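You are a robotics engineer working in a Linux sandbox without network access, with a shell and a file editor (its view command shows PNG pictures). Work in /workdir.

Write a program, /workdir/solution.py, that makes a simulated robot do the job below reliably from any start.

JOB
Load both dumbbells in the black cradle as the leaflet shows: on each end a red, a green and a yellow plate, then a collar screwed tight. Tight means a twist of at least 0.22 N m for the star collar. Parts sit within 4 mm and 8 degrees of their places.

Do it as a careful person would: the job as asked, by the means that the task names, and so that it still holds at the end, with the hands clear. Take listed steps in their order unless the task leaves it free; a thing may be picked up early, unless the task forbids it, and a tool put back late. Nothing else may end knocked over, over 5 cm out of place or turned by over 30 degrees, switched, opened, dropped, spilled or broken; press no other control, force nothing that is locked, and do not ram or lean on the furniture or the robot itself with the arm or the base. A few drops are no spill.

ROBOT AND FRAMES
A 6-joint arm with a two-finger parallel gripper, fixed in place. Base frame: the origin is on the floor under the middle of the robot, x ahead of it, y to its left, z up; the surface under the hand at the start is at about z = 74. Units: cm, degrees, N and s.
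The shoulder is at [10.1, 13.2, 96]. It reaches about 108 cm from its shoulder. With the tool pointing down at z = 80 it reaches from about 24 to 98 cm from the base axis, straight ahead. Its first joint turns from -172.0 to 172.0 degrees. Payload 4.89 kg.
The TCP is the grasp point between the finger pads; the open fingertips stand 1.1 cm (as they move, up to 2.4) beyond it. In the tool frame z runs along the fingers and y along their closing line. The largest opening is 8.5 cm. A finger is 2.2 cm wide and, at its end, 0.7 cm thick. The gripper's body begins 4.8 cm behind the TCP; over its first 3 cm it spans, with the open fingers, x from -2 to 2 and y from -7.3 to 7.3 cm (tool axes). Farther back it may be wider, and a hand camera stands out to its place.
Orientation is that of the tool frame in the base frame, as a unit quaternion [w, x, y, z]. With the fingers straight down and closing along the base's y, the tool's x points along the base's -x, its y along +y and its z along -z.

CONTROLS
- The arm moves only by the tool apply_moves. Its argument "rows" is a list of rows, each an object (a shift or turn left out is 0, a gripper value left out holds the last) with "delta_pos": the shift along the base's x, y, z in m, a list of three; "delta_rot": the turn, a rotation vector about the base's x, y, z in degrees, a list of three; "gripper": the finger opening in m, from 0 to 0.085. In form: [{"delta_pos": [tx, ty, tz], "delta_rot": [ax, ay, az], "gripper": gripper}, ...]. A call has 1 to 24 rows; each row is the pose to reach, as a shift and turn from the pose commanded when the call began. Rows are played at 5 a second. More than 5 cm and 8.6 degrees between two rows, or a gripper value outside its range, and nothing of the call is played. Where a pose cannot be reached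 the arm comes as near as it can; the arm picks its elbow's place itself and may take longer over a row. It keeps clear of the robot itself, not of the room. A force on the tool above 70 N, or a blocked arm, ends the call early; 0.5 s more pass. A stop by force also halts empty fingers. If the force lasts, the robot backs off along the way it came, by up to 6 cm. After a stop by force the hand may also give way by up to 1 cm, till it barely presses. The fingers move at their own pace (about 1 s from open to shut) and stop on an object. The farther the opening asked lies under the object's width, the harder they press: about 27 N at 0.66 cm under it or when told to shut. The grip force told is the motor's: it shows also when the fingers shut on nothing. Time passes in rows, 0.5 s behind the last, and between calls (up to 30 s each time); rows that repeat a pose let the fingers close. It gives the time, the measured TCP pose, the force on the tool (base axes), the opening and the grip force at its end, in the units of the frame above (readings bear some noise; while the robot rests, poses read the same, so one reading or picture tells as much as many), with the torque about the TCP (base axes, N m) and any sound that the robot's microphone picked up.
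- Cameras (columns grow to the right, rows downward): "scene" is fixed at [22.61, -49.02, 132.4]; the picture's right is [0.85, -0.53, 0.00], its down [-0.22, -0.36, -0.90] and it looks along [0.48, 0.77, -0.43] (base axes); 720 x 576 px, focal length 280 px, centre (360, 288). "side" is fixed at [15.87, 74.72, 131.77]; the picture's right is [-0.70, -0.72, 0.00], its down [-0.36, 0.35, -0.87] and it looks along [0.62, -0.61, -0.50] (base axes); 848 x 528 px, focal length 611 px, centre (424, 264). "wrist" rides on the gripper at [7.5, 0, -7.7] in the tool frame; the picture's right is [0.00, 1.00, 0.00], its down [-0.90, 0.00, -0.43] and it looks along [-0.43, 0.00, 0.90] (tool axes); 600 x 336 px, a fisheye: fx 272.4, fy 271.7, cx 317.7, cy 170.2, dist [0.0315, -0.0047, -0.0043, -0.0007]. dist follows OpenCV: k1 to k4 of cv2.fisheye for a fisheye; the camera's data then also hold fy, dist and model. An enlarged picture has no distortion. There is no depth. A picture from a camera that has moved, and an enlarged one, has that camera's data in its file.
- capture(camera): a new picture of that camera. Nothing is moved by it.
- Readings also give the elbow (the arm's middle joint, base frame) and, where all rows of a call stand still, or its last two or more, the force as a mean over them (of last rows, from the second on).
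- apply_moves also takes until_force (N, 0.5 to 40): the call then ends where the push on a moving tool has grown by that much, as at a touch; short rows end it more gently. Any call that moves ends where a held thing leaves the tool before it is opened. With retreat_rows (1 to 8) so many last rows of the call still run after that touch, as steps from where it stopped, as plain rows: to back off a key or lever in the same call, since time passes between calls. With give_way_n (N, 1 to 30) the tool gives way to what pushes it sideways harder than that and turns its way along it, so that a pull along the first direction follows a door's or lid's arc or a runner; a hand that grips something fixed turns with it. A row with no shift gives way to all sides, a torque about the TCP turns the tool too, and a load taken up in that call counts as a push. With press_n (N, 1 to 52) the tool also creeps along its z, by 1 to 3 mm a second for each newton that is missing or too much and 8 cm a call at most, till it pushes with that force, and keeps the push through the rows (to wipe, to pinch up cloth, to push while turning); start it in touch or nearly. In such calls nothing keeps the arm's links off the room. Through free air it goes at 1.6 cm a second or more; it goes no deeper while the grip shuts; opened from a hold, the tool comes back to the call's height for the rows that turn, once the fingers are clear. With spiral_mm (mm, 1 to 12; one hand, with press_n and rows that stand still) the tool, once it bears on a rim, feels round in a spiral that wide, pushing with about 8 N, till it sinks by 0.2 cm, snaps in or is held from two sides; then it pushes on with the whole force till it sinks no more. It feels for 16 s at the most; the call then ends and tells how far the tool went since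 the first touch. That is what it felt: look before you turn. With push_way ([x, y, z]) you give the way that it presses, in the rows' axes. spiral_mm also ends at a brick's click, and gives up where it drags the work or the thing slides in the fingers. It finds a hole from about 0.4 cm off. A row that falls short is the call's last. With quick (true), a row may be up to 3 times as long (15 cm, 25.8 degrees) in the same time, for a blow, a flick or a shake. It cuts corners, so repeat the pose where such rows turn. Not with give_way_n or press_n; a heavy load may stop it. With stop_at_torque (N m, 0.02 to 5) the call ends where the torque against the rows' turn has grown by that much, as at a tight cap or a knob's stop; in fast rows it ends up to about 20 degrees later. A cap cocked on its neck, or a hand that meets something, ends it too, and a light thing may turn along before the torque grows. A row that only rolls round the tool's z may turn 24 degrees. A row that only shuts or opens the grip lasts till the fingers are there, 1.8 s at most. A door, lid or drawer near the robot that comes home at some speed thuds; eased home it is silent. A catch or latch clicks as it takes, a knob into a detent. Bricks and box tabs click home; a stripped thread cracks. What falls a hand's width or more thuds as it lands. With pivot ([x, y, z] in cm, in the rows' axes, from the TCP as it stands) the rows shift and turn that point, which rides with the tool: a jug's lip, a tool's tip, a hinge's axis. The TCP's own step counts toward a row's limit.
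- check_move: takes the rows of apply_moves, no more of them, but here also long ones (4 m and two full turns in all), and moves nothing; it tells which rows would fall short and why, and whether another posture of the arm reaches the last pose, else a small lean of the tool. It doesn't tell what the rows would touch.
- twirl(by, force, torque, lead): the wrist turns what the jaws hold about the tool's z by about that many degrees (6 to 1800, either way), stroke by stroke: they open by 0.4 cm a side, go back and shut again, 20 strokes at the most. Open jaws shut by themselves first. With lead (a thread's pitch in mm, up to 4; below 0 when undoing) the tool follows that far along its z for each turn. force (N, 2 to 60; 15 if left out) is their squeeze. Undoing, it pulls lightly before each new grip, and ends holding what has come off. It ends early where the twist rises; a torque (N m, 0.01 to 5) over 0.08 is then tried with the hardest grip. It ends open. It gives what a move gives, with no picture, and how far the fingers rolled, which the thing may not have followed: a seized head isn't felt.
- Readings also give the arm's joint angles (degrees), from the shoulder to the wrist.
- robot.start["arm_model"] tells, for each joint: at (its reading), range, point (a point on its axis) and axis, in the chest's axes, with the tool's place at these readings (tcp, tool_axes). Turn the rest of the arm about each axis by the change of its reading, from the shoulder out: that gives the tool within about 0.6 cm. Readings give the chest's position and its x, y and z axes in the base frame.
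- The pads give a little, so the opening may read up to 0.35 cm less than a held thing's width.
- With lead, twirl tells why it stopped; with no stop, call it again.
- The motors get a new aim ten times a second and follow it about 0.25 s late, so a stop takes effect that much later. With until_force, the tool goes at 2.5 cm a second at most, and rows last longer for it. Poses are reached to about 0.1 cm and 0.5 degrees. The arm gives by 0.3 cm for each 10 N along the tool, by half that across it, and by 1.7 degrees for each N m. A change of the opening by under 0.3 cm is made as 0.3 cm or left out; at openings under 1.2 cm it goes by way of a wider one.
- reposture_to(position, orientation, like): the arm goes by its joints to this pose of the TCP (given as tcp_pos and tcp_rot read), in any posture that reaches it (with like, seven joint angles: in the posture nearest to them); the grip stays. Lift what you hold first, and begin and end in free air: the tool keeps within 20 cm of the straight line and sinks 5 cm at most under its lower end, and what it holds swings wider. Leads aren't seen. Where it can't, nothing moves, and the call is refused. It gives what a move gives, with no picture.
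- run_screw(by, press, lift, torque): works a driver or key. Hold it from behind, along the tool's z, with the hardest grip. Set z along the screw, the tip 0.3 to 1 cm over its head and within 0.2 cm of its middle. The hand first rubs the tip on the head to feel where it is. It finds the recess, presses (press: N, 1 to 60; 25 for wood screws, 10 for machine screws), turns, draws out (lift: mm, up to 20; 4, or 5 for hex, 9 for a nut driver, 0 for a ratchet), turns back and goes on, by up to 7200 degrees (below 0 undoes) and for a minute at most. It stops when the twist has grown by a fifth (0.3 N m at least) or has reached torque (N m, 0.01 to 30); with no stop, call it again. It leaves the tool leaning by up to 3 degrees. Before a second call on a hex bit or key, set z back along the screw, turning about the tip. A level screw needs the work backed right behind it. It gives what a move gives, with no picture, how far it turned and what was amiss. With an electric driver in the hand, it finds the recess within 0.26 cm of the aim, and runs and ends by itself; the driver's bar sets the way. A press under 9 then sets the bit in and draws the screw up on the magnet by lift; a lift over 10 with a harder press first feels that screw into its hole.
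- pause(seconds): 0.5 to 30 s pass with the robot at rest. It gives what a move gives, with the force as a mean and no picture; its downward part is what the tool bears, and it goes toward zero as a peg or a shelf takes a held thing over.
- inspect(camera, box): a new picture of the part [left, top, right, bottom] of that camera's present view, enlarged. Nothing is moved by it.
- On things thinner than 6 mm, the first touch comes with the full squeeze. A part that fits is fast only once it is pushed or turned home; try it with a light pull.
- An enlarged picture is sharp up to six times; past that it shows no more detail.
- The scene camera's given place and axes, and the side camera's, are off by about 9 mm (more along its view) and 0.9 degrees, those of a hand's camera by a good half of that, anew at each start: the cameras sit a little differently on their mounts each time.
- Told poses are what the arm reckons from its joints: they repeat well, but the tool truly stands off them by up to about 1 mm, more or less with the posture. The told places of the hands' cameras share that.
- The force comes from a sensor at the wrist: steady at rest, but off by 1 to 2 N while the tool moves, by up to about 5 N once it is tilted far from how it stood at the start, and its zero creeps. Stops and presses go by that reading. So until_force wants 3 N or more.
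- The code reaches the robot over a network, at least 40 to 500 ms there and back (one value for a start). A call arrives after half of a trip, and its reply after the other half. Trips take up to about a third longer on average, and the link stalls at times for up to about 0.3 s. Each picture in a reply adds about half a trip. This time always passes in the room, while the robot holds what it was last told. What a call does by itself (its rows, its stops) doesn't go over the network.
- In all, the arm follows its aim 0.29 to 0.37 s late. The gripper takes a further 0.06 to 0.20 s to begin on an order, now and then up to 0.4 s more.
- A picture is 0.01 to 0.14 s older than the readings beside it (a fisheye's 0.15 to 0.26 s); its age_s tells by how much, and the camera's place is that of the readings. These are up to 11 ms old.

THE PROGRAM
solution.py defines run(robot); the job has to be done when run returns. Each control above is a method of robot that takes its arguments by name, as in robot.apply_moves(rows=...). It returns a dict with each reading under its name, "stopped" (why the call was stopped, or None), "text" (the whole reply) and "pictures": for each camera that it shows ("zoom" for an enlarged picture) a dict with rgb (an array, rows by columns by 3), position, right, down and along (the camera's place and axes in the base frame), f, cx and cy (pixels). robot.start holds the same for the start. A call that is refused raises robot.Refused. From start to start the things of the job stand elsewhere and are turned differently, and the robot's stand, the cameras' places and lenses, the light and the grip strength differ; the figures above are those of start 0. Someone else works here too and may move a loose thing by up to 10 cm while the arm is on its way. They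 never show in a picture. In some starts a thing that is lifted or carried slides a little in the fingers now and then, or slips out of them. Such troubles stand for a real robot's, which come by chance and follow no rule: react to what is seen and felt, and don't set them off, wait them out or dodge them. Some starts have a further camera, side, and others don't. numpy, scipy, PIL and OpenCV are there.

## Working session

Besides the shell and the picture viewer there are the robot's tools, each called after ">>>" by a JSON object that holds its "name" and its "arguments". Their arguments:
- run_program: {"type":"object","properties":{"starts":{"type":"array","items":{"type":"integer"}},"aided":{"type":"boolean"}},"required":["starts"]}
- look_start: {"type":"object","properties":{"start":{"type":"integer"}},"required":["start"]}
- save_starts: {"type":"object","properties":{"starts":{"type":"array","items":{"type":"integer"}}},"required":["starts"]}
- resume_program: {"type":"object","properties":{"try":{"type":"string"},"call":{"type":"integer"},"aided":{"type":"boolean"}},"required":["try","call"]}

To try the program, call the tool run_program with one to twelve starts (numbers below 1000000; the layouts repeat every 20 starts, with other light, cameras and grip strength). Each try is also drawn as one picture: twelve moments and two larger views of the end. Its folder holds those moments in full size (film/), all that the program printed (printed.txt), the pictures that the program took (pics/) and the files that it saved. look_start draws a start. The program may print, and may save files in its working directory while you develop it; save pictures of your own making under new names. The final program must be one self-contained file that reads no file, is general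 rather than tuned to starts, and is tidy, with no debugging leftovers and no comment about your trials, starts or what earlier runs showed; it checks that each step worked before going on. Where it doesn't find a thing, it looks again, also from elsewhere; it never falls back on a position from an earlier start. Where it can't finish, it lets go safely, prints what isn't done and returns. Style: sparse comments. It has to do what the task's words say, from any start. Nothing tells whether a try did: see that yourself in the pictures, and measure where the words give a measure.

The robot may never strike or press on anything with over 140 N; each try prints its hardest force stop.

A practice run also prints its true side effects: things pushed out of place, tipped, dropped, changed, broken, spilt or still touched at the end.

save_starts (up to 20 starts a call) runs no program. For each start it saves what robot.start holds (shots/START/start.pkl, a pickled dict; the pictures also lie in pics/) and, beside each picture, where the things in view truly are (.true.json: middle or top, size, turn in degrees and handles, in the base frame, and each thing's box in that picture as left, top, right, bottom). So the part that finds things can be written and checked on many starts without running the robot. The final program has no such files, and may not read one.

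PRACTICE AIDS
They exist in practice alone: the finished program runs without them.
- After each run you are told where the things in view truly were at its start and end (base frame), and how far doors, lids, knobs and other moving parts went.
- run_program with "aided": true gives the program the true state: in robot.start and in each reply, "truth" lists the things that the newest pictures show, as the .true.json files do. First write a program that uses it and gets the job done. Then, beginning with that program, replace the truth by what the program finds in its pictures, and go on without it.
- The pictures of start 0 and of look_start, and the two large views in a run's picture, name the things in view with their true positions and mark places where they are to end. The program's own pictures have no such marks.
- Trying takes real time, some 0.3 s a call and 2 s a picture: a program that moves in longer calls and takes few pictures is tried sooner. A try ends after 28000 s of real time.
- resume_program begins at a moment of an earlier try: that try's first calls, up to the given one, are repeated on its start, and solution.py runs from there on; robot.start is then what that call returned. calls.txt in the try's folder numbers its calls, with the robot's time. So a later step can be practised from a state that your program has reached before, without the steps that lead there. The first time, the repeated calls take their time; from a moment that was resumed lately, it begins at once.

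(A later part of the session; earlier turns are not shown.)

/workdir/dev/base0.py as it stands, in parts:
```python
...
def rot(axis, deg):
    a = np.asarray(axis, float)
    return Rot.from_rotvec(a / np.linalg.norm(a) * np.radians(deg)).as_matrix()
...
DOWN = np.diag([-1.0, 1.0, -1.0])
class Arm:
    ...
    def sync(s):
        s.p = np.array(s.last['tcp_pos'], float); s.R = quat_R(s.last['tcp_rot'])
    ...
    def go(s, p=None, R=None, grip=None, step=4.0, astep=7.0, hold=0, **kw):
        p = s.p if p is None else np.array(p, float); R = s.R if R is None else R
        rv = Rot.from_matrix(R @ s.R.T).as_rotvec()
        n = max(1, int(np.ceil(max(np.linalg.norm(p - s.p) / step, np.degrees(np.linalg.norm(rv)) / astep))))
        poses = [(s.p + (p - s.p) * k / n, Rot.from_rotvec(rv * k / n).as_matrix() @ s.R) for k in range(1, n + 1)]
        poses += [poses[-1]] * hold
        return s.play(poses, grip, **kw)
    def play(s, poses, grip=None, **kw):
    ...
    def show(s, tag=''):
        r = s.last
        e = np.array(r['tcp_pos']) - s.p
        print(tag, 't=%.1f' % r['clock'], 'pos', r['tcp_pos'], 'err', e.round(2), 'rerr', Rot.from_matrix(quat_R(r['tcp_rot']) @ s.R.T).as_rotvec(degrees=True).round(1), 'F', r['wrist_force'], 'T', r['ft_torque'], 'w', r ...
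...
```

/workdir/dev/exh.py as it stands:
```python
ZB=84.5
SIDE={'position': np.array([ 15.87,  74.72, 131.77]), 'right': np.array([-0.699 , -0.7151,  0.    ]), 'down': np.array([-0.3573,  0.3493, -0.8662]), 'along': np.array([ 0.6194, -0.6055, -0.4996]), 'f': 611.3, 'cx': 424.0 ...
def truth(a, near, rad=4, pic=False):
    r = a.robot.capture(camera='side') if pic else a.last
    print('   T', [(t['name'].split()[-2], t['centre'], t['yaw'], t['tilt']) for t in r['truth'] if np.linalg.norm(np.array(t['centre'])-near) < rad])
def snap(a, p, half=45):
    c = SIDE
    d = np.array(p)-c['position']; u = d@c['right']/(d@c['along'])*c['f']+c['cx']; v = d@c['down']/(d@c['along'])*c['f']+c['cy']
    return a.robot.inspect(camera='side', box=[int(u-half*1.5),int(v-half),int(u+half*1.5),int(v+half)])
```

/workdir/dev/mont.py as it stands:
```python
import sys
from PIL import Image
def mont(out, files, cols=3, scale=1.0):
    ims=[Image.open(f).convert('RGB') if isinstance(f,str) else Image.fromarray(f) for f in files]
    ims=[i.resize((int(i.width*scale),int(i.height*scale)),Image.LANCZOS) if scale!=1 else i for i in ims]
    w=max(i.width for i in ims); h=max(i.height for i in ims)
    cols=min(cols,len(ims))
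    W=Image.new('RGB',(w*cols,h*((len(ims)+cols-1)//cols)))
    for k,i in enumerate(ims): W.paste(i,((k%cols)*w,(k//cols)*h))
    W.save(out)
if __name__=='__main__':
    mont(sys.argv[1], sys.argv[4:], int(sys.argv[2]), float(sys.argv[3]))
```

```bash
cd /workdir/runs/006_start0; cut -c1-190 printed.txt | sed -e 's/ w .*stop None//' | head -90; tail -3 calls.txt; ls pics
```

```text
g at plate t=118.0 pos [86.3, 35.33, 84.35] err [-0.01  0.03  0.02] rerr [0.1 0.  0. ] F [-0.1, 0.4, 0.2] T [-0.08, -0.01, -0.03]
gripped t=120.2 pos [86.3, 35.32, 84.36] err [-0.01  0.02  0.03] rerr [0.1 0.  0. ] F [0.1, 0.0, 0.5] T [-0.06, 0.0, -0.02]
before t=125.3 pos [85.79, 22.06, 89.28] err [-0.02  0.06 -0.  ] rerr [0.1 0.  0. ] F [0.2, 0.1, -4.9] T [-0.02, 0.03, 0.0]
   T [('green', [86.0, 22.1, 84.5], -99.0, 90)]
in 13.0 t=127.4 pos [85.85, 20.03, 89.34] err [0.04 0.03 0.06] rerr [0.1 0.  0. ] F [-0.3, 1.5, -5.3] T [-0.22, -0.01, -0.05]
   T [('red', [86.0, 14.6, 84.4], -179.0, 90), ('green', [86.1, 20.0, 84.5], -98.0, 90)]
in 11.4 t=129.5 pos [85.81, 18.41, 89.28] err [-0.    0.01 -0.  ] rerr [0.1 0.  0. ] F [0.1, 0.7, -5.1] T [-0.11, 0.04, -0.03]
   T [('red', [86.0, 14.6, 84.4], -179.0, 90), ('green', [86.0, 18.4, 84.5], -97.0, 90)]
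in 11.0 t=131.0 pos [85.85, 18.05, 89.33] err [0.04 0.05 0.05] rerr [0.1 0.  0. ] F [-0.4, 1.0, -5.1] T [-0.15, -0.04, -0.05]
   T [('red', [86.0, 14.6, 84.4], -179.0, 90), ('green', [86.0, 18.1, 84.5], -98.0, 90)]
open t=133.0 pos [85.85, 18.06, 89.33] err [0.04 0.06 0.05] rerr [0.1 0.  0. ] F [0.0, 0.6, -0.5] T [-0.11, -0.01, -0.04]
   T [('red', [86.0, 14.6, 84.4], -178.0, 90), ('green', [86.0, 18.1, 84.4], 180.0, 90)]
behind t=137.9 pos [85.49, 21.61, 88.29] err [-0.01 -0.03  0.06] rerr [0.1 0.  0.1] F [0.3, 0.1, 0.0] T [0.0, 0.08, -0.03]
push 11.7 t=140.6 pos [85.49, 20.39, 88.27] err [-0.01  0.1   0.04] rerr [0.1 0.  0.1] F [-0.4, 2.8, 0.3] T [-0.03, 0.15, -0.11]
   T [('red', [86.0, 14.6, 84.4], -179.0, 90), ('green', [86.0, 18.1, 84.4], 154.0, 91)]
push 11.2 t=142.6 pos [85.51, 20.16, 88.37] err [0.01 0.27 0.14] rerr [ 0.3 -0.1  0.1] F [0.0, 7.5, 1.5] T [-0.01, 0.08, -0.07]
   T [('red', [86.0, 14.6, 84.4], -179.0, 90), ('green', [86.0, 18.1, 84.5], 121.0, 96)]
push 10.8 t=144.3 pos [85.51, 20.1, 88.41] err [0.01 0.61 0.18] rerr [ 0.6 -0.2  0.1] F [1.2, 14.9, 0.1] T [0.08, 0.07, -0.1]
   T [('red', [86.0, 14.5, 84.4], 179.0, 90), ('green', [86.0, 18.1, 84.5], 118.0, 96)]
push 10.4 t=146.0 pos [85.5, 20.02, 88.4] err [-0.    0.93  0.17] rerr [ 0.9 -0.3  0.2] F [2.2, 22.5, -0.4] T [0.24, 0.05, -0.1]
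   T [('red', [86.0, 14.5, 84.4], 179.0, 90), ('green', [86.0, 18.0, 84.5], 115.0, 97)]
push 10.0 t=147.9 pos [85.51, 19.66, 88.42] err [0.01 0.97 0.19] rerr [ 0.9 -0.3  0.3] F [2.7, 24.4, -0.4] T [0.28, 0.02, -0.07]
   T [('red', [86.0, 14.2, 84.4], 180.0, 90), ('green', [86.0, 17.7, 84.5], 112.0, 97)]
push 9.6 t=149.8 pos [85.49, 19.61, 88.42] err [-0.01  1.32  0.19] rerr [ 1.2 -0.4  0.4] F [2.7, 30.7, 1.0] T [0.32, -0.08, -0.05]
   T [('red', [86.0, 14.2, 84.4], 180.0, 90), ('green', [86.0, 17.7, 84.5], 110.0, 98)]
push 9.2 t=151.5 pos [85.48, 19.55, 88.43] err [-0.02  1.66  0.2 ] rerr [ 1.6 -0.4  0.5] F [3.2, 38.0, 0.1] T [0.44, -0.06, -0.07]
   T [('red', [86.0, 14.2, 84.4], -180.0, 90), ('green', [86.0, 17.6, 84.5], 107.0, 98)]
   T [('red', [86.0, 14.2, 84.4], 180.0, 90), ('green', [86.0, 17.4, 84.4], -179.0, 90), ('dumbbell', [86.0, 6.7, 84.5], -180.0, 90), ('red', [86.0, -0.8, 84.4], 0.0, 90)]
g at plate t=160.4 pos [86.28, -16.85, 84.29] err [-0.03  0.05 -0.04] rerr [-0.1 -0.  -0. ] F [-0.4, 0.7, 0.0] T [-0.11, -0.05, -0.02]
gripped t=162.5 pos [86.27, -16.86, 84.3] err [-0.04  0.04 -0.03] rerr [-0.1 -0.  -0. ] F [-0.1, 0.3, 0.1] T [-0.09, 0.0, -0.02]
before t=167.4 pos [85.78, -7.91, 89.25] err [-0.03  0.09 -0.03] rerr [-0.1 -0.  -0. ] F [-0.2, 0.4, -5.1] T [-0.07, -0.01, -0.01]
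   T [('green', [86.0, -7.9, 84.5], -94.0, 90)]
in 13.0 t=169.6 pos [85.83, -5.94, 89.2] err [ 0.02  0.06 -0.08] rerr [-0.1 -0.  -0. ] F [-0.4, 0.7, -4.8] T [-0.11, -0.02, -0.04]
   T [('red', [86.0, -0.8, 84.4], 0.0, 90), ('green', [86.1, -5.9, 84.5], -97.0, 90)]
in 11.4 t=171.7 pos [85.78, -4.39, 89.27] err [-0.03  0.01 -0.01] rerr [-0.1 -0.  -0. ] F [-0.4, 0.1, -4.8] T [-0.03, -0.07, 0.0]
   T [('red', [86.0, -0.8, 84.4], 0.0, 90), ('green', [86.0, -4.4, 84.5], -93.0, 90)]
in 11.0 t=173.2 pos [85.8, -3.98, 89.26] err [-0.01  0.02 -0.02] rerr [-0.1 -0.  -0. ] F [-0.2, 0.2, -5.2] T [-0.02, -0.03, -0.01]
   T [('red', [86.0, -0.8, 84.4], 0.0, 90), ('green', [86.0, -4.0, 84.5], -93.0, 90)]
open t=175.1 pos [85.8, -3.98, 89.26] err [-0.01  0.02 -0.02] rerr [-0.1 -0.  -0. ] F [-0.1, 0.7, -0.6] T [-0.11, -0.04, -0.03]
   T [('red', [86.0, -0.8, 84.4], 0.0, 90), ('green', [86.0, -4.0, 84.4], -180.0, 90)]
behind t=181.9 pos [85.67, -8.01, 86.42] err [-0.03  0.09 -0.09] rerr [ 0.3  0.1 -0.1] F [-1.2, 0.2, 0.1] T [-0.07, -0.19, -0.09]
straddle 11.7 t=184.6 pos [85.67, -6.73, 86.48] err [-0.03  0.02 -0.03] rerr [ 0.2  0.1 -0.1] F [-0.9, -2.3, -0.4] T [-0.14, -0.16, -0.11]
   T [('red', [86.0, -0.8, 84.4], 0.0, 90), ('green', [86.0, -4.0, 84.4], 175.0, 90)]
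straddle 11.2 t=186.5 pos [85.66, -6.39, 86.54] err [-0.04 -0.04  0.03] rerr [ 0.4  0.1 -0.2] F [-0.4, -2.1, 1.0] T [-0.08, -0.14, -0.09]
   T [('red', [86.0, -0.8, 84.4], 0.0, 90), ('green', [86.0, -3.6, 84.4], 174.0, 90)]
straddle 10.8 t=188.4 pos [85.65, -5.95, 86.53] err [-0.05  0.    0.02] rerr [ 0.2  0.2 -0.3] F [-0.9, -4.0, 1.2] T [-0.09, -0.17, -0.08]
   T [('red', [86.0, -0.8, 84.4], 0.0, 90), ('green', [86.0, -3.1, 84.4], 118.0, 92)]
straddle 10.4 t=190.3 pos [85.66, -5.63, 86.54] err [-0.04 -0.08  0.03] rerr [ 0.3  0.2 -0.3] F [-1.5, -4.5, 1.1] T [-0.06, -0.19, -0.1]
   T [('red', [86.0, -0.8, 84.4], 0.0, 90), ('green', [86.0, -2.8, 84.5], 109.0, 93)]
straddle 10.0 t=192.4 pos [85.64, -5.16, 86.53] err [-0.06 -0.01  0.02] rerr [ 0.4  0.2 -0.3] F [-1.2, -4.1, 1.5] T [-0.04, -0.16, -0.07]
   T [('red', [86.0, -0.8, 84.4], 0.0, 90), ('green', [86.0, -2.4, 84.4], 146.0, 91)]
straddle 9.6 t=194.3 pos [85.64, -4.92, 86.55] err [-0.06 -0.17  0.04] rerr [ 0.2  0.2 -0.3] F [-0.5, -6.5, 2.3] T [-0.06, -0.16, -0.07]
   T [('red', [86.0, -0.8, 84.4], 4.0, 90), ('green', [86.0, -2.1, 84.4], 176.0, 90)]
straddle 9.2 t=196.2 pos [85.64, -4.89, 86.56] err [-0.06 -0.54  0.05] rerr [-0.2  0.  -0.3] F [-0.3, -13.6, 2.0] T [-0.21, -0.19, -0.07]
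   T [('red', [86.0, -0.8, 84.4], 0.0, 90), ('green', [86.0, -2.1, 84.4], 180.0, 90)]
   T [('red', [86.0, 14.2, 84.4], -180.0, 90), ('green', [86.0, 17.5, 84.4], -180.0, 90), ('dumbbell', [86.0, 6.7, 84.5], 180.0, 90), ('red', [86.0, -0.8, 84.4], 0.0, 90), ('green', [86.0, -
y at plate t=206.4 pos [86.36, 30.95, 82.75] err [0.05 0.05 0.02] rerr [-0.  -0.1  0.1] F [-0.3, 0.8, -0.1] T [-0.12, -0.05, -0.03]
gripped t=208.5 pos [86.36, 30.94, 82.75] err [0.05 0.04 0.02] rerr [-0.  -0.1  0.2] F [-0.5, 0.5, -0.3] T [-0.12, -0.08, -0.03]
before t=213.4 pos [85.88, 22.02, 88.71] err [0.07 0.02 0.03] rerr [-0.3  0.1  0.2] F [-0.2, 0.8, -2.7] T [-0.13, -0.03, -0.02]
   T [('yellow', [86.0, 22.0, 84.5], -105.0, 89)]
in 13.0 t=215.5 pos [85.94, 20.08, 88.72] err [0.13 0.08 0.04] rerr [-0.3  0.1  0.2] F [-0.4, 1.3, -2.8] T [-0.21, -0.05, -0.02]
   T [('red', [86.0, 14.2, 84.4], -180.0, 90), ('green', [86.0, 17.5, 84.4], -180.0, 90), ('yellow', [86.0, 20.1, 84.5], -105.0, 89)]
in 12.2 t=217.2 pos [85.86, 19.72, 88.77] err [0.05 0.52 0.09] rerr [ 0.2 -0.   0.4] F [0.7, 13.9, -1.1] T [0.0, -0.14, -0.03]
   T [('red', [86.0, 14.2, 84.4], -180.0, 90), ('green', [86.0, 17.6, 84.5], 123.0, 98), ('yellow', [86.0, 19.8, 84.6], 96.0, 90)]
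in 11.8 t=218.7 pos [85.88, 19.67, 88.78] err [0.07 0.87 0.1 ] rerr [ 0.4 -0.   0.5] F [0.5, 20.4, -1.1] T [0.03, -0.02, -0.08]
   T [('red', [86.0, 14.2, 84.4], 180.0, 90), ('green', [86.0, 17.6, 84.5], 123.0, 98), ('yellow', [86.0, 19.7, 84.6], 99.0, 91)]
open t=221.4 pos [85.9, 19.78, 88.8] err [0.09 0.98 0.12] rerr [0.4 0.1 0.5] F [-0.9, 4.3, -1.3] T [-0.1, -0.05, -0.04]
   T [('red', [86.0, 14.2, 84.4], 180.0, 90), ('green', [86.0, 17.5, 84.5], 127.0, 97), ('yellow', [86.0, 19.6, 84.4], -63.0, 87)]
behind t=226.5 pos [85.56, 21.98, 89.56] err [0.06 0.34 1.33] rerr [-0.7 -0.2  0.1] F [-3.5, 6.0, 22.0] T [-0.27, 0.18, -0.11]
push 12.4 t=228.6 pos [85.51, 21.31, 89.7] err [0.01 0.32 1.47] rerr [-0.9 -0.1  0.1] F [-5.9, 6.0, 26.4] T [-0.47, 0.22, -0.15]
   T [('red', [86.0, 14.2, 84.4], -177.0, 90), ('green', [86.0, 17.4, 84.4], -178.0, 90), ('yellow', [86.0, 19.8, 84.5], 79.0, 99)]
push 12.0 t=230.4 pos [85.49, 20.88, 89.7] err [-0.01  0.29  1.47] rerr [-0.9 -0.1  0.1] F [-6.6, 4.1, 27.0] T [-0.44, 0.26, -0.17]
   T [('red', [86.0, 14.2, 84.4], -177.0, 90), ('green', [86.0, 17.4, 84.4], -177.0, 90), ('yellow', [86.0, 19.9, 84.6], 83.0, 108)]
push 11.6 t=232.1 pos [85.54, 20.78, 89.06] err [0.04 0.59 0.83] rerr [-0.1  0.1  0.4] F [-3.0, 10.9, 14.3] T [-0.09, 0.1, -0.05]
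   T [('red', [86.0, 14.2, 84.4], -179.0, 90), ('green', [86.0, 17.4, 84.5], 140.0, 96), ('yellow', [85.9, 20.1, 84.7], 90.0, 118)]
push 11.2 t=234.0 pos [85.53, 20.72, 89.06] err [0.03 0.93 0.83] rerr [ 0.2 -0.1  0.6] F [-1.2, 17.9, 14.4] T [0.03, 0.01, -0.02]
   T [('red', [86.0, 14.2, 84.4], -180.0, 90), ('green', [86.0, 17.4, 84.5], 138.0, 97), ('yellow', [85.9, 20.1, 84.8], 90.0, 118)]
push 10.8 t=235.9 pos [85.49, 20.64, 89.08] err [-0.01  1.25  0.85] rerr [ 0.6 -0.2  0.6] F [-0.1, 26.2, 13.7] T [0.19, 0.0, -0.02]
   T [('red', [86.0, 14.2, 84.4], -180.0, 90), ('green', [86.0, 17.4, 84.5], 135.0, 97), ('yellow', [85.9, 20.0, 84.8], 90.0, 118)]
push 10.3 t=237.6 pos [85.48, 20.57, 89.08] err [-0.02  1.58  0.85] rerr [ 0.9 -0.3  0.8] F [0.0, 33.6, 12.5] T [0.3, -0.02, -0.01]
   T [('red', [86.0, 14.2, 84.4], 180.0, 90), ('green', [86.0, 17.4, 84.5], 132.0, 98), ('yellow', [85.9, 19.9, 84.7], 89.0, 117)]
   T [('red', [86.0, 14.2, 84.4], -180.0, 90), ('green', [86.0, 17.2, 84.4], -179.0, 90), ('yellow', [86.0, 19.2, 84.4], 0.0, 90), ('dumbbell', [86.0, 6.7, 84.5], -180.0, 90), ('red', [86.0,
y at plate t=246.5 pos [86.32, -12.52, 82.74] err [ 0.01 -0.02  0.01] rerr [-0.1 -0.  -0.1] F [-0.2, 0.6, -0.1] T [-0.11, -0.03, -0.01]
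gripped t=248.6 pos [86.32, -12.52, 82.74] err [ 0.01 -0.02  0.01] rerr [-0.2 -0.  -0.1] F [-0.2, 0.8, 0.2] T [-0.13, -0.04, -0.02]
before t=253.4 pos [85.87, -7.99, 88.65] err [ 0.06  0.01 -0.03] rerr [-0.1 -0.  -0.1] F [0.0, 0.4, -2.5] T [-0.05, 0.0, 0.0]
   T [('yellow', [86.0, -8.0, 84.5], 103.0, 90)]
in 13.0 t=255.6 pos [85.87, -6.04, 88.64] err [ 0.06 -0.04 -0.04] rerr [-0.1 -0.  -0.1] F [-0.4, 0.3, -2.7] T [-0.06, -0.06, -0.02]
   T [('red', [86.0, -0.8, 84.4], 0.0, 90), ('green', [86.0, -2.2, 84.4], -180.0, 90), ('yellow', [86.0, -6.0, 84.5], 109.0, 90)]
in 12.2 t=257.3 pos [85.87, -5.27, 88.69] err [ 0.06 -0.07  0.01] rerr [-0.1 -0.  -0.1] F [-0.4, 0.1, -3.1] T [-0.04, -0.08, -0.01]
   T [('red', [86.0, -0.8, 84.4], 0.0, 90), ('green', [86.0, -2.2, 84.4], -180.0, 90), ('yellow', [86.1, -5.2, 84.5], 108.0, 90)]
156 280.7 s apply_moves
157 282.2 s apply_moves
158 285.9 s apply_moves
082_side.json
082_side.png
109_zoom.json
109_zoom.png
138_zoom.json
138_zoom.png
164_zoom.json
164_zoom.png
190_zoom.json
190_zoom.png
```

```bash
cd /workdir/dev; cat > ex5h.py <<'E'
def ext(w): return 2.4-5.7*(1-np.sqrt(1-((w/2-.62)/5.7)**2))
def col_in_tool(al, r0, low=0.15):
    s,c=np.sin(np.radians(al)),np.cos(np.radians(al))
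    up=np.array([s,0,-c]); lean=np.array([-c,0,-s])
    return np.array([-1.1,0,ext(5.1)])-r0*lean+(0.9-low)*up
def Rbar(sgn,al,phi): return rot(Y,-phi)@rot(X,-sgn*(90-al))@rot(Z,-90*sgn)@DOWN
def pose(sgn,al,phi,d,c,o=(86,6.7,84.5)):
    R=Rbar(sgn,al,phi); return np.array(o)+[0,sgn*d,0]-R@c,R
def tc(a):
    print('   T',[(t['name'][:4],t['centre'],t['yaw'],t['tilt']) for t in a.last['truth'] if ('collar' in t['name'] and t['centre'][0]<91) or ('bar' in t['name'] and t['centre'][0]>80)])
E
cat > ex5.py <<'E'
def run(robot):
    a = Arm(robot); robot.capture(camera='side')
    al=35; c=col_in_tool(al,.4); sgn=-1
    R=rot(Z,125)@rot(Y,al)@DOWN
    p=np.array([67.2,16,74.9])-R@c
    a.go(p+[-2,3,20],R,grip=7); a.sync(); a.go(p+[0,0,4]); robot.inspect(camera='wrist', box=[218,20,418,220]); a.go(p,step=1,hold=2); a.show('at'); tc(a)
    a.go(grip=0,hold=3); a.show('grip'); tc(a); snap(a,p)
    a.go(p+[-3,2,20],hold=2); a.show('up'); tc(a); robot.inspect(camera='wrist', box=[218,20,418,220])
    p,R=pose(sgn,al,65,17,c)
    a.go(p+[0,0,12],R); a.sync(); a.go(p,R); a.go(*pose(sgn,al,65,14.6,c),hold=2); a.show('before'); tc(a); robot.inspect(camera='wrist', box=[218,20,418,220])
    for d in np.arange(14.1,11.2,-.3):
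        a.go(*pose(sgn,al,65,d,c),step=.2,hold=2); a.show('d %.1f'%d); tc(a)
        if abs(a.last['wrist_force'][1])>9: break
    print(a.last['text'])
    robot.inspect(camera='wrist', box=[218,20,418,220])
    for ph in (50,35,20,5,-10):
        p0=ph+15
        a.play([pose(sgn,al,f,d,c) for f in (p0-5,p0-10,ph,ph,ph)]); a.show('phi %d'%ph); tc(a)
    robot.inspect(camera='wrist', box=[218,20,418,220])
E
cat base0.py exh.py ex5h.py ex5.py > ../solution.py
```

```text
(no output)
```

>>> {"name": "resume_program", "arguments": {"try": "006_start0", "call": 158, "aided": true}}

```text
start 0: the program ran to its end; ended at 320 s after 21 calls; force stops 0; side effects: db bar is still touched; picture: runs/007_start0/film.png
truly, at the start (base frame, cm): dumbbell bar middle [60.5, 36.4, 76.1], turned -173.0 degrees; large red plate middle [86.5, 44.1, 80.3], turned 0.0 degrees; medium green plate middle [86.5, 48.5, 79.6], turned 0.0 degrees; small yellow plate middle [86.5, 39.7, 78.6], turned 0.0 degrees; large red plate middle [86.5, 26.5, 80.3], turned 0.0 degrees; medium green plate middle [86.5, 35.3, 79.6], turned 0.0 degrees; small yellow plate middle [86.5, 30.9, 78.6], turned 0.0 degrees; dumbbell bar middle [70.7, -17.1, 76.1], turned 81.0 degrees; large red plate middle [86.5, -21.3, 80.3], turned 0.0 degrees; medium green plate middle [86.5, -16.9, 79.6], turned 0.0 degrees; small yellow plate middle [86.5, -12.5, 78.6], turned 0.0 degrees; large red plate middle [86.5, -25.7, 80.3], turned 0.0 degrees; medium green plate middle [86.5, -30.1, 79.6], turned 0.0 degrees; small yellow plate middle [86.5, -34.5, 78.6], turned 0.0 degrees; star collar middle [92.3, -1.7, 74.9], turned 178.0 degrees; star collar middle [67.2, 16.0, 74.9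], turned 65.0 degrees
truly, at the end (base frame, cm): dumbbell bar middle [72.0, 7.0, 84.5], turned 179.0 degrees; large red plate middle [86.5, 44.1, 80.3], turned 0.0 degrees; medium green plate middle [86.5, 48.5, 79.6], turned 0.0 degrees; small yellow plate middle [86.5, 39.7, 78.6], turned 0.0 degrees; large red plate middle [86.0, 14.2, 84.4], turned -180.0 degrees; medium green plate middle [86.0, 17.2, 84.4], turned -180.0 degrees; small yellow plate middle [86.0, 19.2, 84.4], turned 0.0 degrees; dumbbell bar middle [86.0, 6.7, 84.5], turned -180.0 degrees; large red plate middle [86.0, -0.8, 84.4], turned 0.0 degrees; medium green plate middle [86.0, -2.1, 84.4], turned 180.0 degrees; small yellow plate middle [86.0, -3.3, 84.4], turned 179.0 degrees; large red plate middle [86.5, -25.8, 80.3], turned -86.0 degrees; medium green plate middle [86.5, -30.1, 79.6], turned 0.0 degrees; small yellow plate middle [86.5, -34.5, 78.6], turned 0.0 degrees; star collar middle [92.3, -1.7, 74.9], turned 178.0 degrees; star collar middle [65.9, 17.9, 74.9], turned 69.0 degrees
6.0, 74.9], 64.0, 0)]
up t=299.9 pos [64.64, 17.91, 90.2] err [0. 0. 0.] rerr [0. 0. 0.] F [0.2, 0.4, -0.6] T [-0.11, 0.01, -0.05] w 1.68 gf 1.6 stop stopped in row 5: the held thing left the tool; the commanded pose is now the measured one
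   T [('dumb', [86.0, 6.7, 84.5], -180.0, 90), ('star', [65.9, 17.9, 74.9], 69.0, 0)]
before t=307.6 pos [85.43, -10.66, 86.17] err [ 0.05 -1.19  1.38] rerr [-7.4 -2.2 -0.3] F [0.6, -15.7, 29.8] T [-4.16, -0.51, -0.22] w 0.0 gf 14.8 stop None
   T [('dumb', [86.0, 6.7, 84.5], -180.0, 90), ('star', [65.9, 17.9, 74.9], 69.0, 0)]
d 14.1 t=309.9 pos [85.44, -10.18, 86.11] err [ 0.06 -1.21  1.32] rerr [-7.3 -1.9 -0.6] F [-0.4, -16.7, 28.3] T [-4.09, -0.46, -0.27] w 0.0 gf 15.0 stop None
   T [('dumb', [86.0, 6.7, 84.5], -180.0, 90), ('star', [65.9, 17.9, 74.9], 69.0, 0)]
clock: 309.9
tcp_pos: [85.44, -10.18, 86.11]
tcp_rot: [-0.572, 0.739, -0.342, 0.099]
wrist_force: [-0.4, -16.7, 28.3]
mean force: [-0.7, -16.39, 28.39]
ft_torque: [-4.09, -0.46, -0.27]
gripper_width: 0.0
grip_force: 15.0
joint angles: [-34.2, 52.8, 0.0, 82.8, 136.8, 19.0, -163.6]
elbow: [34.4, -18.51, 121.7]
joints allow a turn about the tool's z of: [340.0, -10.0]
chest position: [-0.08, -0.0, 96.01]
chest axes: [[1.0, 0.0, 0.0008], [0.0, 1.0, 0.0002], [-0.0008, -0.0002, 1.0]]
phi 50 t=312.2 pos [85.72, -10.07, 86.3] err [ 0.24 -1.1   1.36] rerr [-7.4 -1.8  0.3] F [2.7, -12.8, 28.1] T [-4.15, -0.44, 0.27] w 0.0 gf 15.4 stop None
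   T [('dumb', [86.0, 6.7, 84.5], -180.0, 90), ('star', [65.9, 17.9, 74.9], 69.0, 0)]
phi 35 t=314.2 pos [85.97, -9.93, 86.42] err [ 0.36 -0.96  1.36] rerr [-7.3 -1.6  1.3] F [5.7, -10.6, 27.0] T [-4.07, -0.36, 0.7] w 0.0 gf 15.2 stop None
   T [('dumb', [86.0, 6.7, 84.5], -180.0, 90), ('star', [65.9, 17.9, 74.9], 69.0, 0)]
phi 20 t=316.1 pos [85.72, -9.01, 85.03] err [-0.05 -0.04 -0.11] rerr [ 0.2 -0.1  0. ] F [-1.1, -2.6, 0.2] T [-0.13, -0.18, -0.22] w 0.0 gf 16.9 stop None
   T [('dumb', [86.0, 6.7, 84.5], -180.0, 90), ('star', [65.9, 17.9, 74.9], 69.0, 0)]
phi 5 t=317.9 pos [85.88, -9.01, 85.16] err [-0.06 -0.04 -0.02] rerr [ 0.2 -0.1 -0.3] F [-1.8, -3.2, 0.4] T [-0.08, -0.22, -0.29] w 0.0 gf 17.6 stop None
   T [('dumb', [86.0, 6.7, 84.5], -180.0, 90), ('star', [65.9, 17.9, 74.9], 69.0, 0)]
phi -10 t=319.8 pos [86.08, -9.0, 85.14] err [-0.04 -0.03 -0.03] rerr [-0.1 -0.3 -0.1] F [-1.9, -3.9, 0.6] T [-0.11, -0.27, -0.34] w 0.0 gf 17.5 stop None
   T [('dumb', [86.0, 6.7, 84.5], -180.0, 90), ('star', [65.9, 17.9, 74.9], 69.0, 0)]
```

```bash
cd /workdir/runs/007_start0; cut -c1-200 printed.txt | head -6; ls pics; python3 ../../dev/mont.py ../../pics/m.png 3 0.7 pics/*zoom.png film/10*.png film/07*png
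```

```text
at t=295.6 pos [66.8, 16.54, 76.46] err [-0.01 -0.02 -0.01] rerr [ 0.1  0.1 -0.1] F [0.7, 0.2, 0.2] T [-0.01, 0.11, -0.05] w 6.95 gf 0.0 stop None
   T [('dumb', [86.0, 6.7, 84.5], -180.0, 90), ('star', [67.2, 16.0, 74.9], 65.0, 0)]
grip t=297.7 pos [66.81, 16.55, 76.48] err [ 0.   -0.01  0.01] rerr [-0.  -0.1 -0.1] F [0.4, -0.2, 3.1] T [0.0, 0.12, -0.05] w 5.21 gf 26.4 stop None
   T [('dumb', [86.0, 6.7, 84.5], -180.0, 90), ('star', [67.2, 16.0, 74.9], 64.0, 0)]
up t=299.9 pos [64.64, 17.91, 90.2] err [0. 0. 0.] rerr [0. 0. 0.] F [0.2, 0.4, -0.6] T [-0.11, 0.01, -0.05] w 1.68 gf 1.6 stop stopped in row 5: the held thing left the tool; the commanded pose is no
   T [('dumb', [86.0, 6.7, 84.5], -180.0, 90), ('star', [65.9, 17.9, 74.9], 69.0, 0)]
196_side.json
196_side.png
200_zoom.json
200_zoom.png
203_zoom.json
203_zoom.png
205_zoom.json
205_zoom.png
210_zoom.json
210_zoom.png
212_zoom.json
212_zoom.png
218_zoom.json
218_zoom.png
```

View /workdir/pics/m.png

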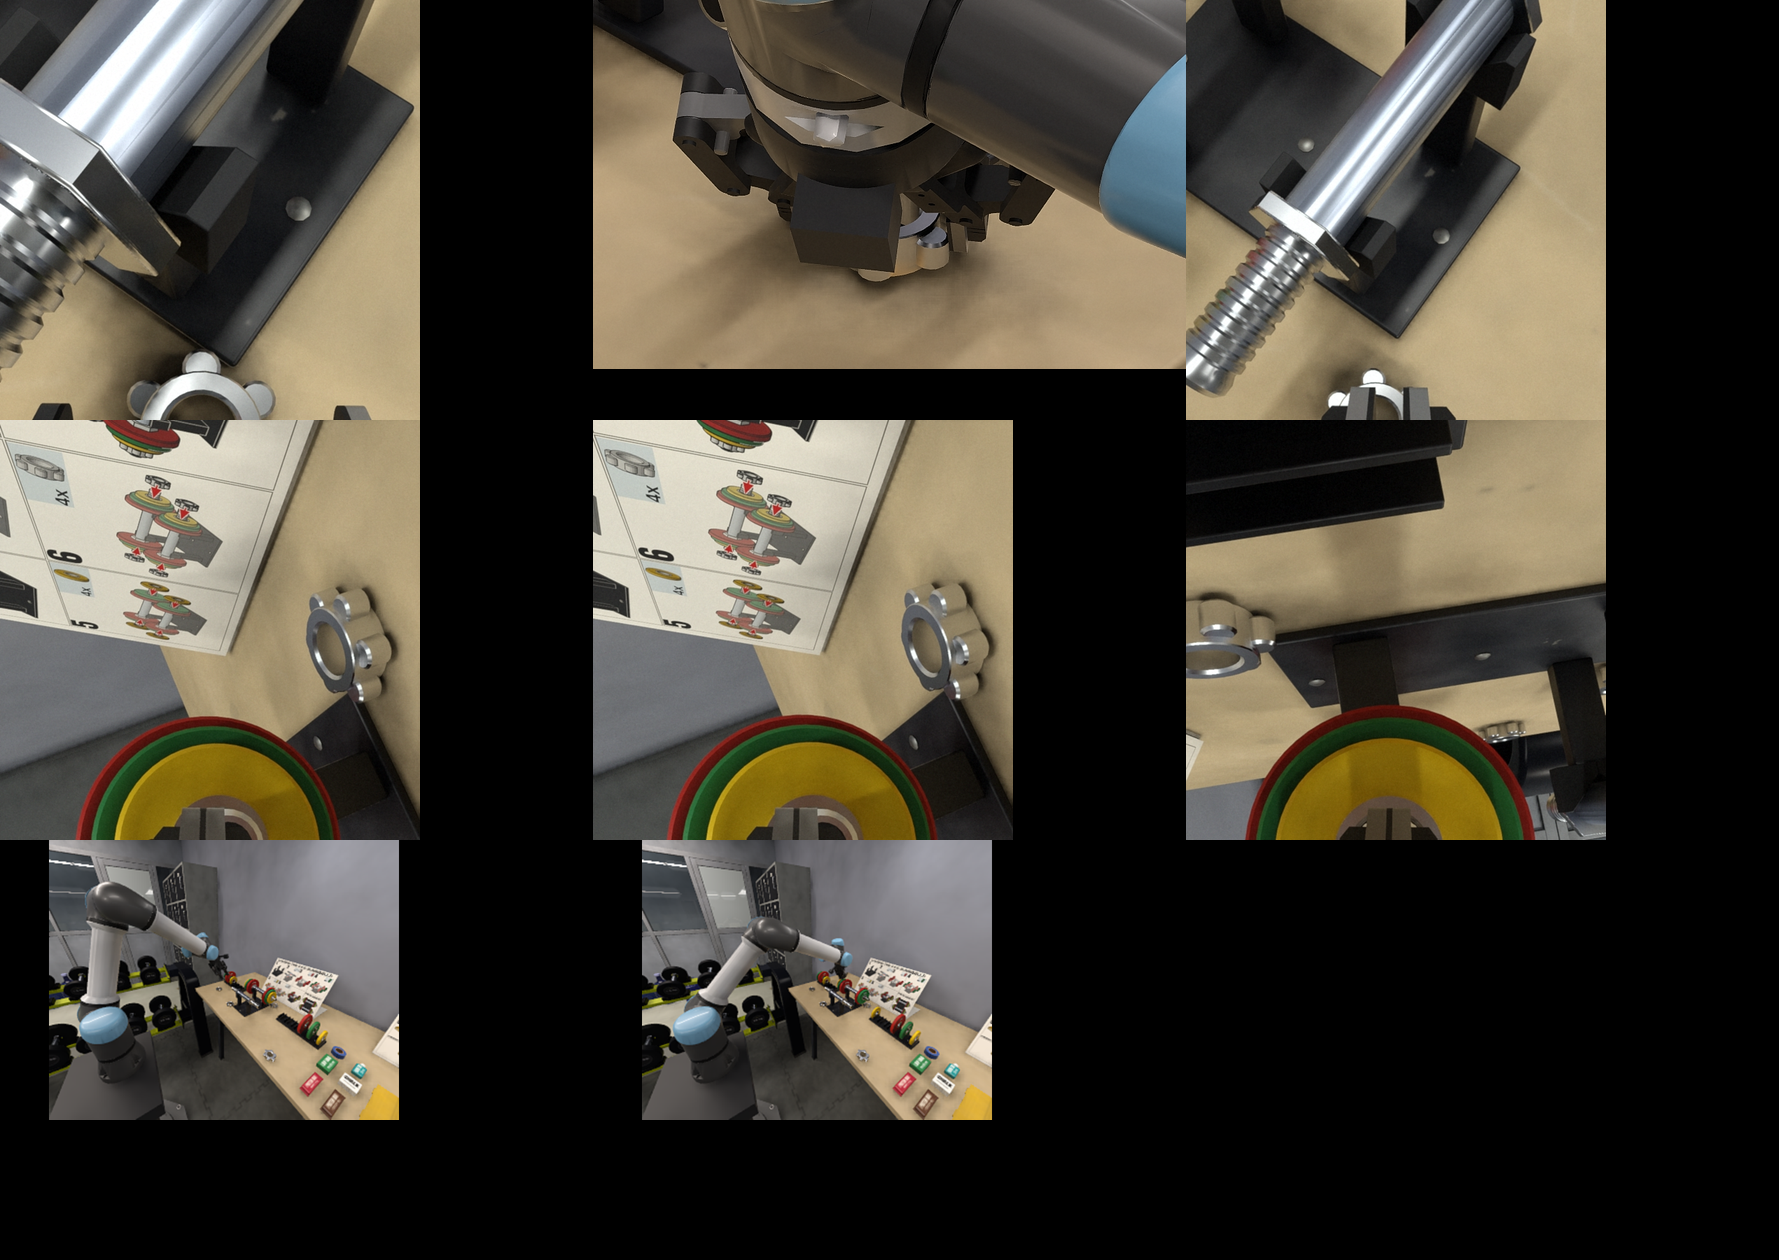

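```bash
cd /workdir/dev; cat > ex6.py <<'E'
def col(a):
    return [t for t in a.last['truth'] if 'collar' in t['name'] and t['centre'][0]<91][0]
def run(robot):
    a = Arm(robot); robot.capture(camera='side')
    first=True
    for al,r0,tip,low in ((0,1.1,0,.2),(35,0,1,.25),(35,.4,0,.25),(45,0,1,.25),(20,.9,0,.25),(35,0,1,.25)):
        t=col(a); c=col_in_tool(al,r0,low); yaw=t['yaw']+30*tip
        yaw=yaw+60*round((105-yaw)/60)
        if tip: c[2]+=ext(5.8)-ext(5.1)
        R=rot(Z,yaw)@rot(Y,al)@DOWN
        p=np.array(t['centre'])-R@c
        print('=====',al,r0,tip)
        if first: a.go(p+[-2,3,20],R,grip=7.2); a.sync()
        a.go(p+[0,0,3],R,grip=7.2); a.go(p,step=1,hold=1)
        a.go(grip=0,hold=3); a.show('grip'); tc(a)
        a.go(p+[0,0,1.5],hold=2); a.show('up'); tc(a); robot.inspect(camera='wrist', box=[218,130,418,330])
        if first: p=p+[-9,3,0]
        else:
            a.play([(p+[0,0,1.5+3*(k%2)],R) for k in range(10)]+[(p+[0,0,1.5],R)]*10); a.show('wig'); tc(a)
        first=False
        a.go(p+[0,0,1.5])
        if al==35 and tip and yaw and len(a.shots): break
        if al==45: a.shots.append(1)
        a.go(p,hold=1); a.go(grip=7.2,hold=2); a.go(p+[0,0,3])
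    sgn=-1
    a.go(a.p+[0,0,18]); a.show(); tc(a)
    p,R=pose(sgn,al,20,16,c)
    a.go(p+[0,0,12],R); a.sync(); a.go(p,R); a.go(*pose(sgn,al,20,14.6,c),hold=2); a.show('before'); tc(a); robot.inspect(camera='wrist', box=[218,130,418,330])
    for d in np.arange(14.1,11.2,-.3):
        a.go(*pose(sgn,al,20,d,c),step=.2,hold=2); a.show('d %.1f'%d); tc(a)
        if abs(a.last['wrist_force'][1])>9: break
    robot.inspect(camera='wrist', box=[218,130,418,330])
    for ph in (5,-10,-25):
        p0=ph+15
        a.play([pose(sgn,al,f,d,c) for f in (p0-5,p0-10,ph,ph,ph)]); a.show('phi %d'%ph); tc(a)
    robot.inspect(camera='wrist', box=[218,130,418,330])
E
cat base0.py exh.py ex5h.py ex6.py > ../solution.py
```

```text
(no output)
```

>>> {"name": "resume_program", "arguments": {"try": "006_start0", "call": 158, "aided": true}}

```text
start 0: the program ran to its end; ended at 420 s after 74 calls; force stops 1, the hardest at 81 N; side effects: db collar is still touched; picture: runs/008_start0/film.png
truly, at the start (base frame, cm): dumbbell bar middle [60.5, 36.4, 76.1], turned -173.0 degrees; large red plate middle [86.5, 44.1, 80.3], turned 0.0 degrees; medium green plate middle [86.5, 48.5, 79.6], turned 0.0 degrees; small yellow plate middle [86.5, 39.7, 78.6], turned 0.0 degrees; large red plate middle [86.5, 26.5, 80.3], turned 0.0 degrees; medium green plate middle [86.5, 35.3, 79.6], turned 0.0 degrees; small yellow plate middle [86.5, 30.9, 78.6], turned 0.0 degrees; dumbbell bar middle [70.7, -17.1, 76.1], turned 81.0 degrees; large red plate middle [86.5, -21.3, 80.3], turned 0.0 degrees; medium green plate middle [86.5, -16.9, 79.6], turned 0.0 degrees; small yellow plate middle [86.5, -12.5, 78.6], turned 0.0 degrees; large red plate middle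 [86.5, -25.7, 80.3], turned 0.0 degrees; medium green plate middle [86.5, -30.1, 79.6], turned 0.0 degrees; small yellow plate middle [86.5, -34.5, 78.6], turned 0.0 degrees; star collar middle [92.3, -1.7, 74.9], turned 178.0 degrees; star collar middle [67.2, 16.0, 74.9], turned 65.0 degrees
truly, at the end (base frame, cm): dumbbell bar middle [70.7, 8.3, 82.6], turned 71.0 degrees; large red plate middle [86.5, 44.1, 80.3], turned 0.0 degrees; medium green plate middle [86.5, 48.5, 79.6], turned 0.0 degrees; small yellow plate middle [86.5, 39.7, 78.6], turned 0.0 degrees; large red plate middle [86.0, 14.2, 84.4], turned 180.0 degrees; medium green plate middle [86.0, 17.2, 84.4], turned -180.0 degrees; small yellow plate middle [86.0, 19.2, 84.4], turned 0.0 degrees; dumbbell bar middle [86.0, 6.7, 84.5], turned 180.0 degrees; large red plate middle [86.0, -0.8, 84.4], turned 1.0 degrees; medium green plate middle [86.0, -2.1, 84.4], turned 180.0 degrees; small yellow plate middle [86.0, -3.3, 84.4], turned 180.0 degrees; large red plate middle [86.5, -25.7, 80.3], turned 28.0 degrees; medium green plate middle [86.5, -30.1, 79.6], turned 0.0 degrees; small yellow plate middle [86.5, -34.5, 78.6], turned 0.0 degrees; star collar middle [92.3, -1.7, 74.9], turned 178.0 degrees; star collar middle [86.0, -6.5, 84.5], turned 0.0 degrees
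[('dumb', [86.0, 6.7, 84.5], -180.0, 90), ('star', [59.0, 18.7, 94.3], 66.0, 0)]
before t=402.9 pos [85.95, -9.43, 84.72] err [0.02 0.03 0.03] rerr [-0.1  0.1  0.3] F [-2.0, -0.4, -0.6] T [-0.16, -0.19, -0.25] w 5.75 gf 26.3 stop None
   T [('dumb', [86.0, 6.7, 84.5], -180.0, 90), ('star', [86.1, -8.1, 84.4], 0.0, 90)]
d 14.1 t=405.2 pos [85.96, -8.93, 84.68] err [ 0.03  0.03 -0.01] rerr [-0.1  0.1  0.3] F [-2.1, -0.8, -1.2] T [-0.06, -0.23, -0.27] w 5.75 gf 26.7 stop None
   T [('dumb', [86.0, 6.7, 84.5], -180.0, 90), ('star', [86.1, -7.5, 84.4], -1.0, 90)]
d 13.8 t=407.1 pos [85.9, -8.65, 84.71] err [-0.03  0.01  0.02] rerr [-0.1  0.1  0.3] F [-2.0, -0.6, -0.8] T [-0.12, -0.21, -0.26] w 5.75 gf 26.3 stop None
   T [('dumb', [86.0, 6.7, 84.5], -180.0, 90), ('star', [86.0, -7.3, 84.4], -1.0, 90)]
d 13.5 t=408.8 pos [86.0, -8.34, 84.76] err [0.07 0.02 0.07] rerr [-0.1  0.1  0.3] F [-1.9, -1.2, -0.6] T [-0.07, -0.17, -0.22] w 5.75 gf 26.9 stop None
   T [('dumb', [86.0, 6.7, 84.5], -180.0, 90), ('star', [86.1, -7.0, 84.4], -1.0, 90)]
d 13.2 t=410.5 pos [85.92, -8.07, 84.78] err [-0.01 -0.01  0.09] rerr [-0.   0.2  0.3] F [-3.2, -0.5, 1.1] T [-0.1, -0.19, -0.25] w 5.75 gf 26.2 stop None
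   T [('dumb', [86.0, 6.7, 84.5], 180.0, 90), ('star', [86.0, -6.7, 84.5], 3.0, 89)]
d 12.9 t=412.2 pos [85.91, -7.99, 84.78] err [-0.02 -0.23  0.09] rerr [0.  0.2 0.3] F [-2.3, -5.5, 0.1] T [-0.09, -0.15, -0.25] w 5.75 gf 26.8 stop None
   T [('dumb', [86.0, 6.7, 84.5], -180.0, 90), ('star', [86.0, -6.6, 84.5], 0.0, 90)]
d 12.6 t=414.0 pos [85.91, -7.97, 84.79] err [-0.02 -0.51  0.1 ] rerr [-0.3  0.1  0.3] F [-3.9, -11.6, -0.7] T [-0.16, -0.19, -0.18] w 5.75 gf 26.5 stop None
   T [('dumb', [86.0, 6.7, 84.5], -180.0, 90), ('star', [86.0, -6.6, 84.5], 0.0, 90)]
phi 5 t=416.4 pos [85.97, -7.89, 84.81] err [-0.01 -0.43  0.11] rerr [-0.4 -0.1  0.1] F [-0.2, -11.9, -2.4] T [-0.15, -0.26, -0.23] w 5.75 gf 25.8 stop None
   T [('dumb', [86.0, 6.7, 84.5], -180.0, 90), ('star', [86.0, -6.5, 84.5], 0.0, 90)]
phi -10 t=418.3 pos [86.07, -7.87, 84.81] err [ 0.03 -0.41  0.11] rerr [ 0.1 -0.  -0. ] F [-1.0, -11.5, -1.6] T [-0.04, -0.3, -0.27] w 5.75 gf 26.5 stop None
   T [('dumb', [86.0, 6.7, 84.5], -180.0, 90), ('star', [86.0, -6.5, 84.5], 0.0, 90)]
phi -25 t=419.8 pos [86.07, -7.8, 84.77] err [-0.02 -0.34  0.09] rerr [-0.3 -3.9 -0.5] F [6.7, -12.1, -0.1] T [-0.05, -0.34, -0.41] w 5.75 gf 26.4 stop None
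   T [('dumb', [86.0, 6.7, 84.5], 180.0, 90), ('star', [86.0, -6.5, 84.5], 0.0, 90)]
```

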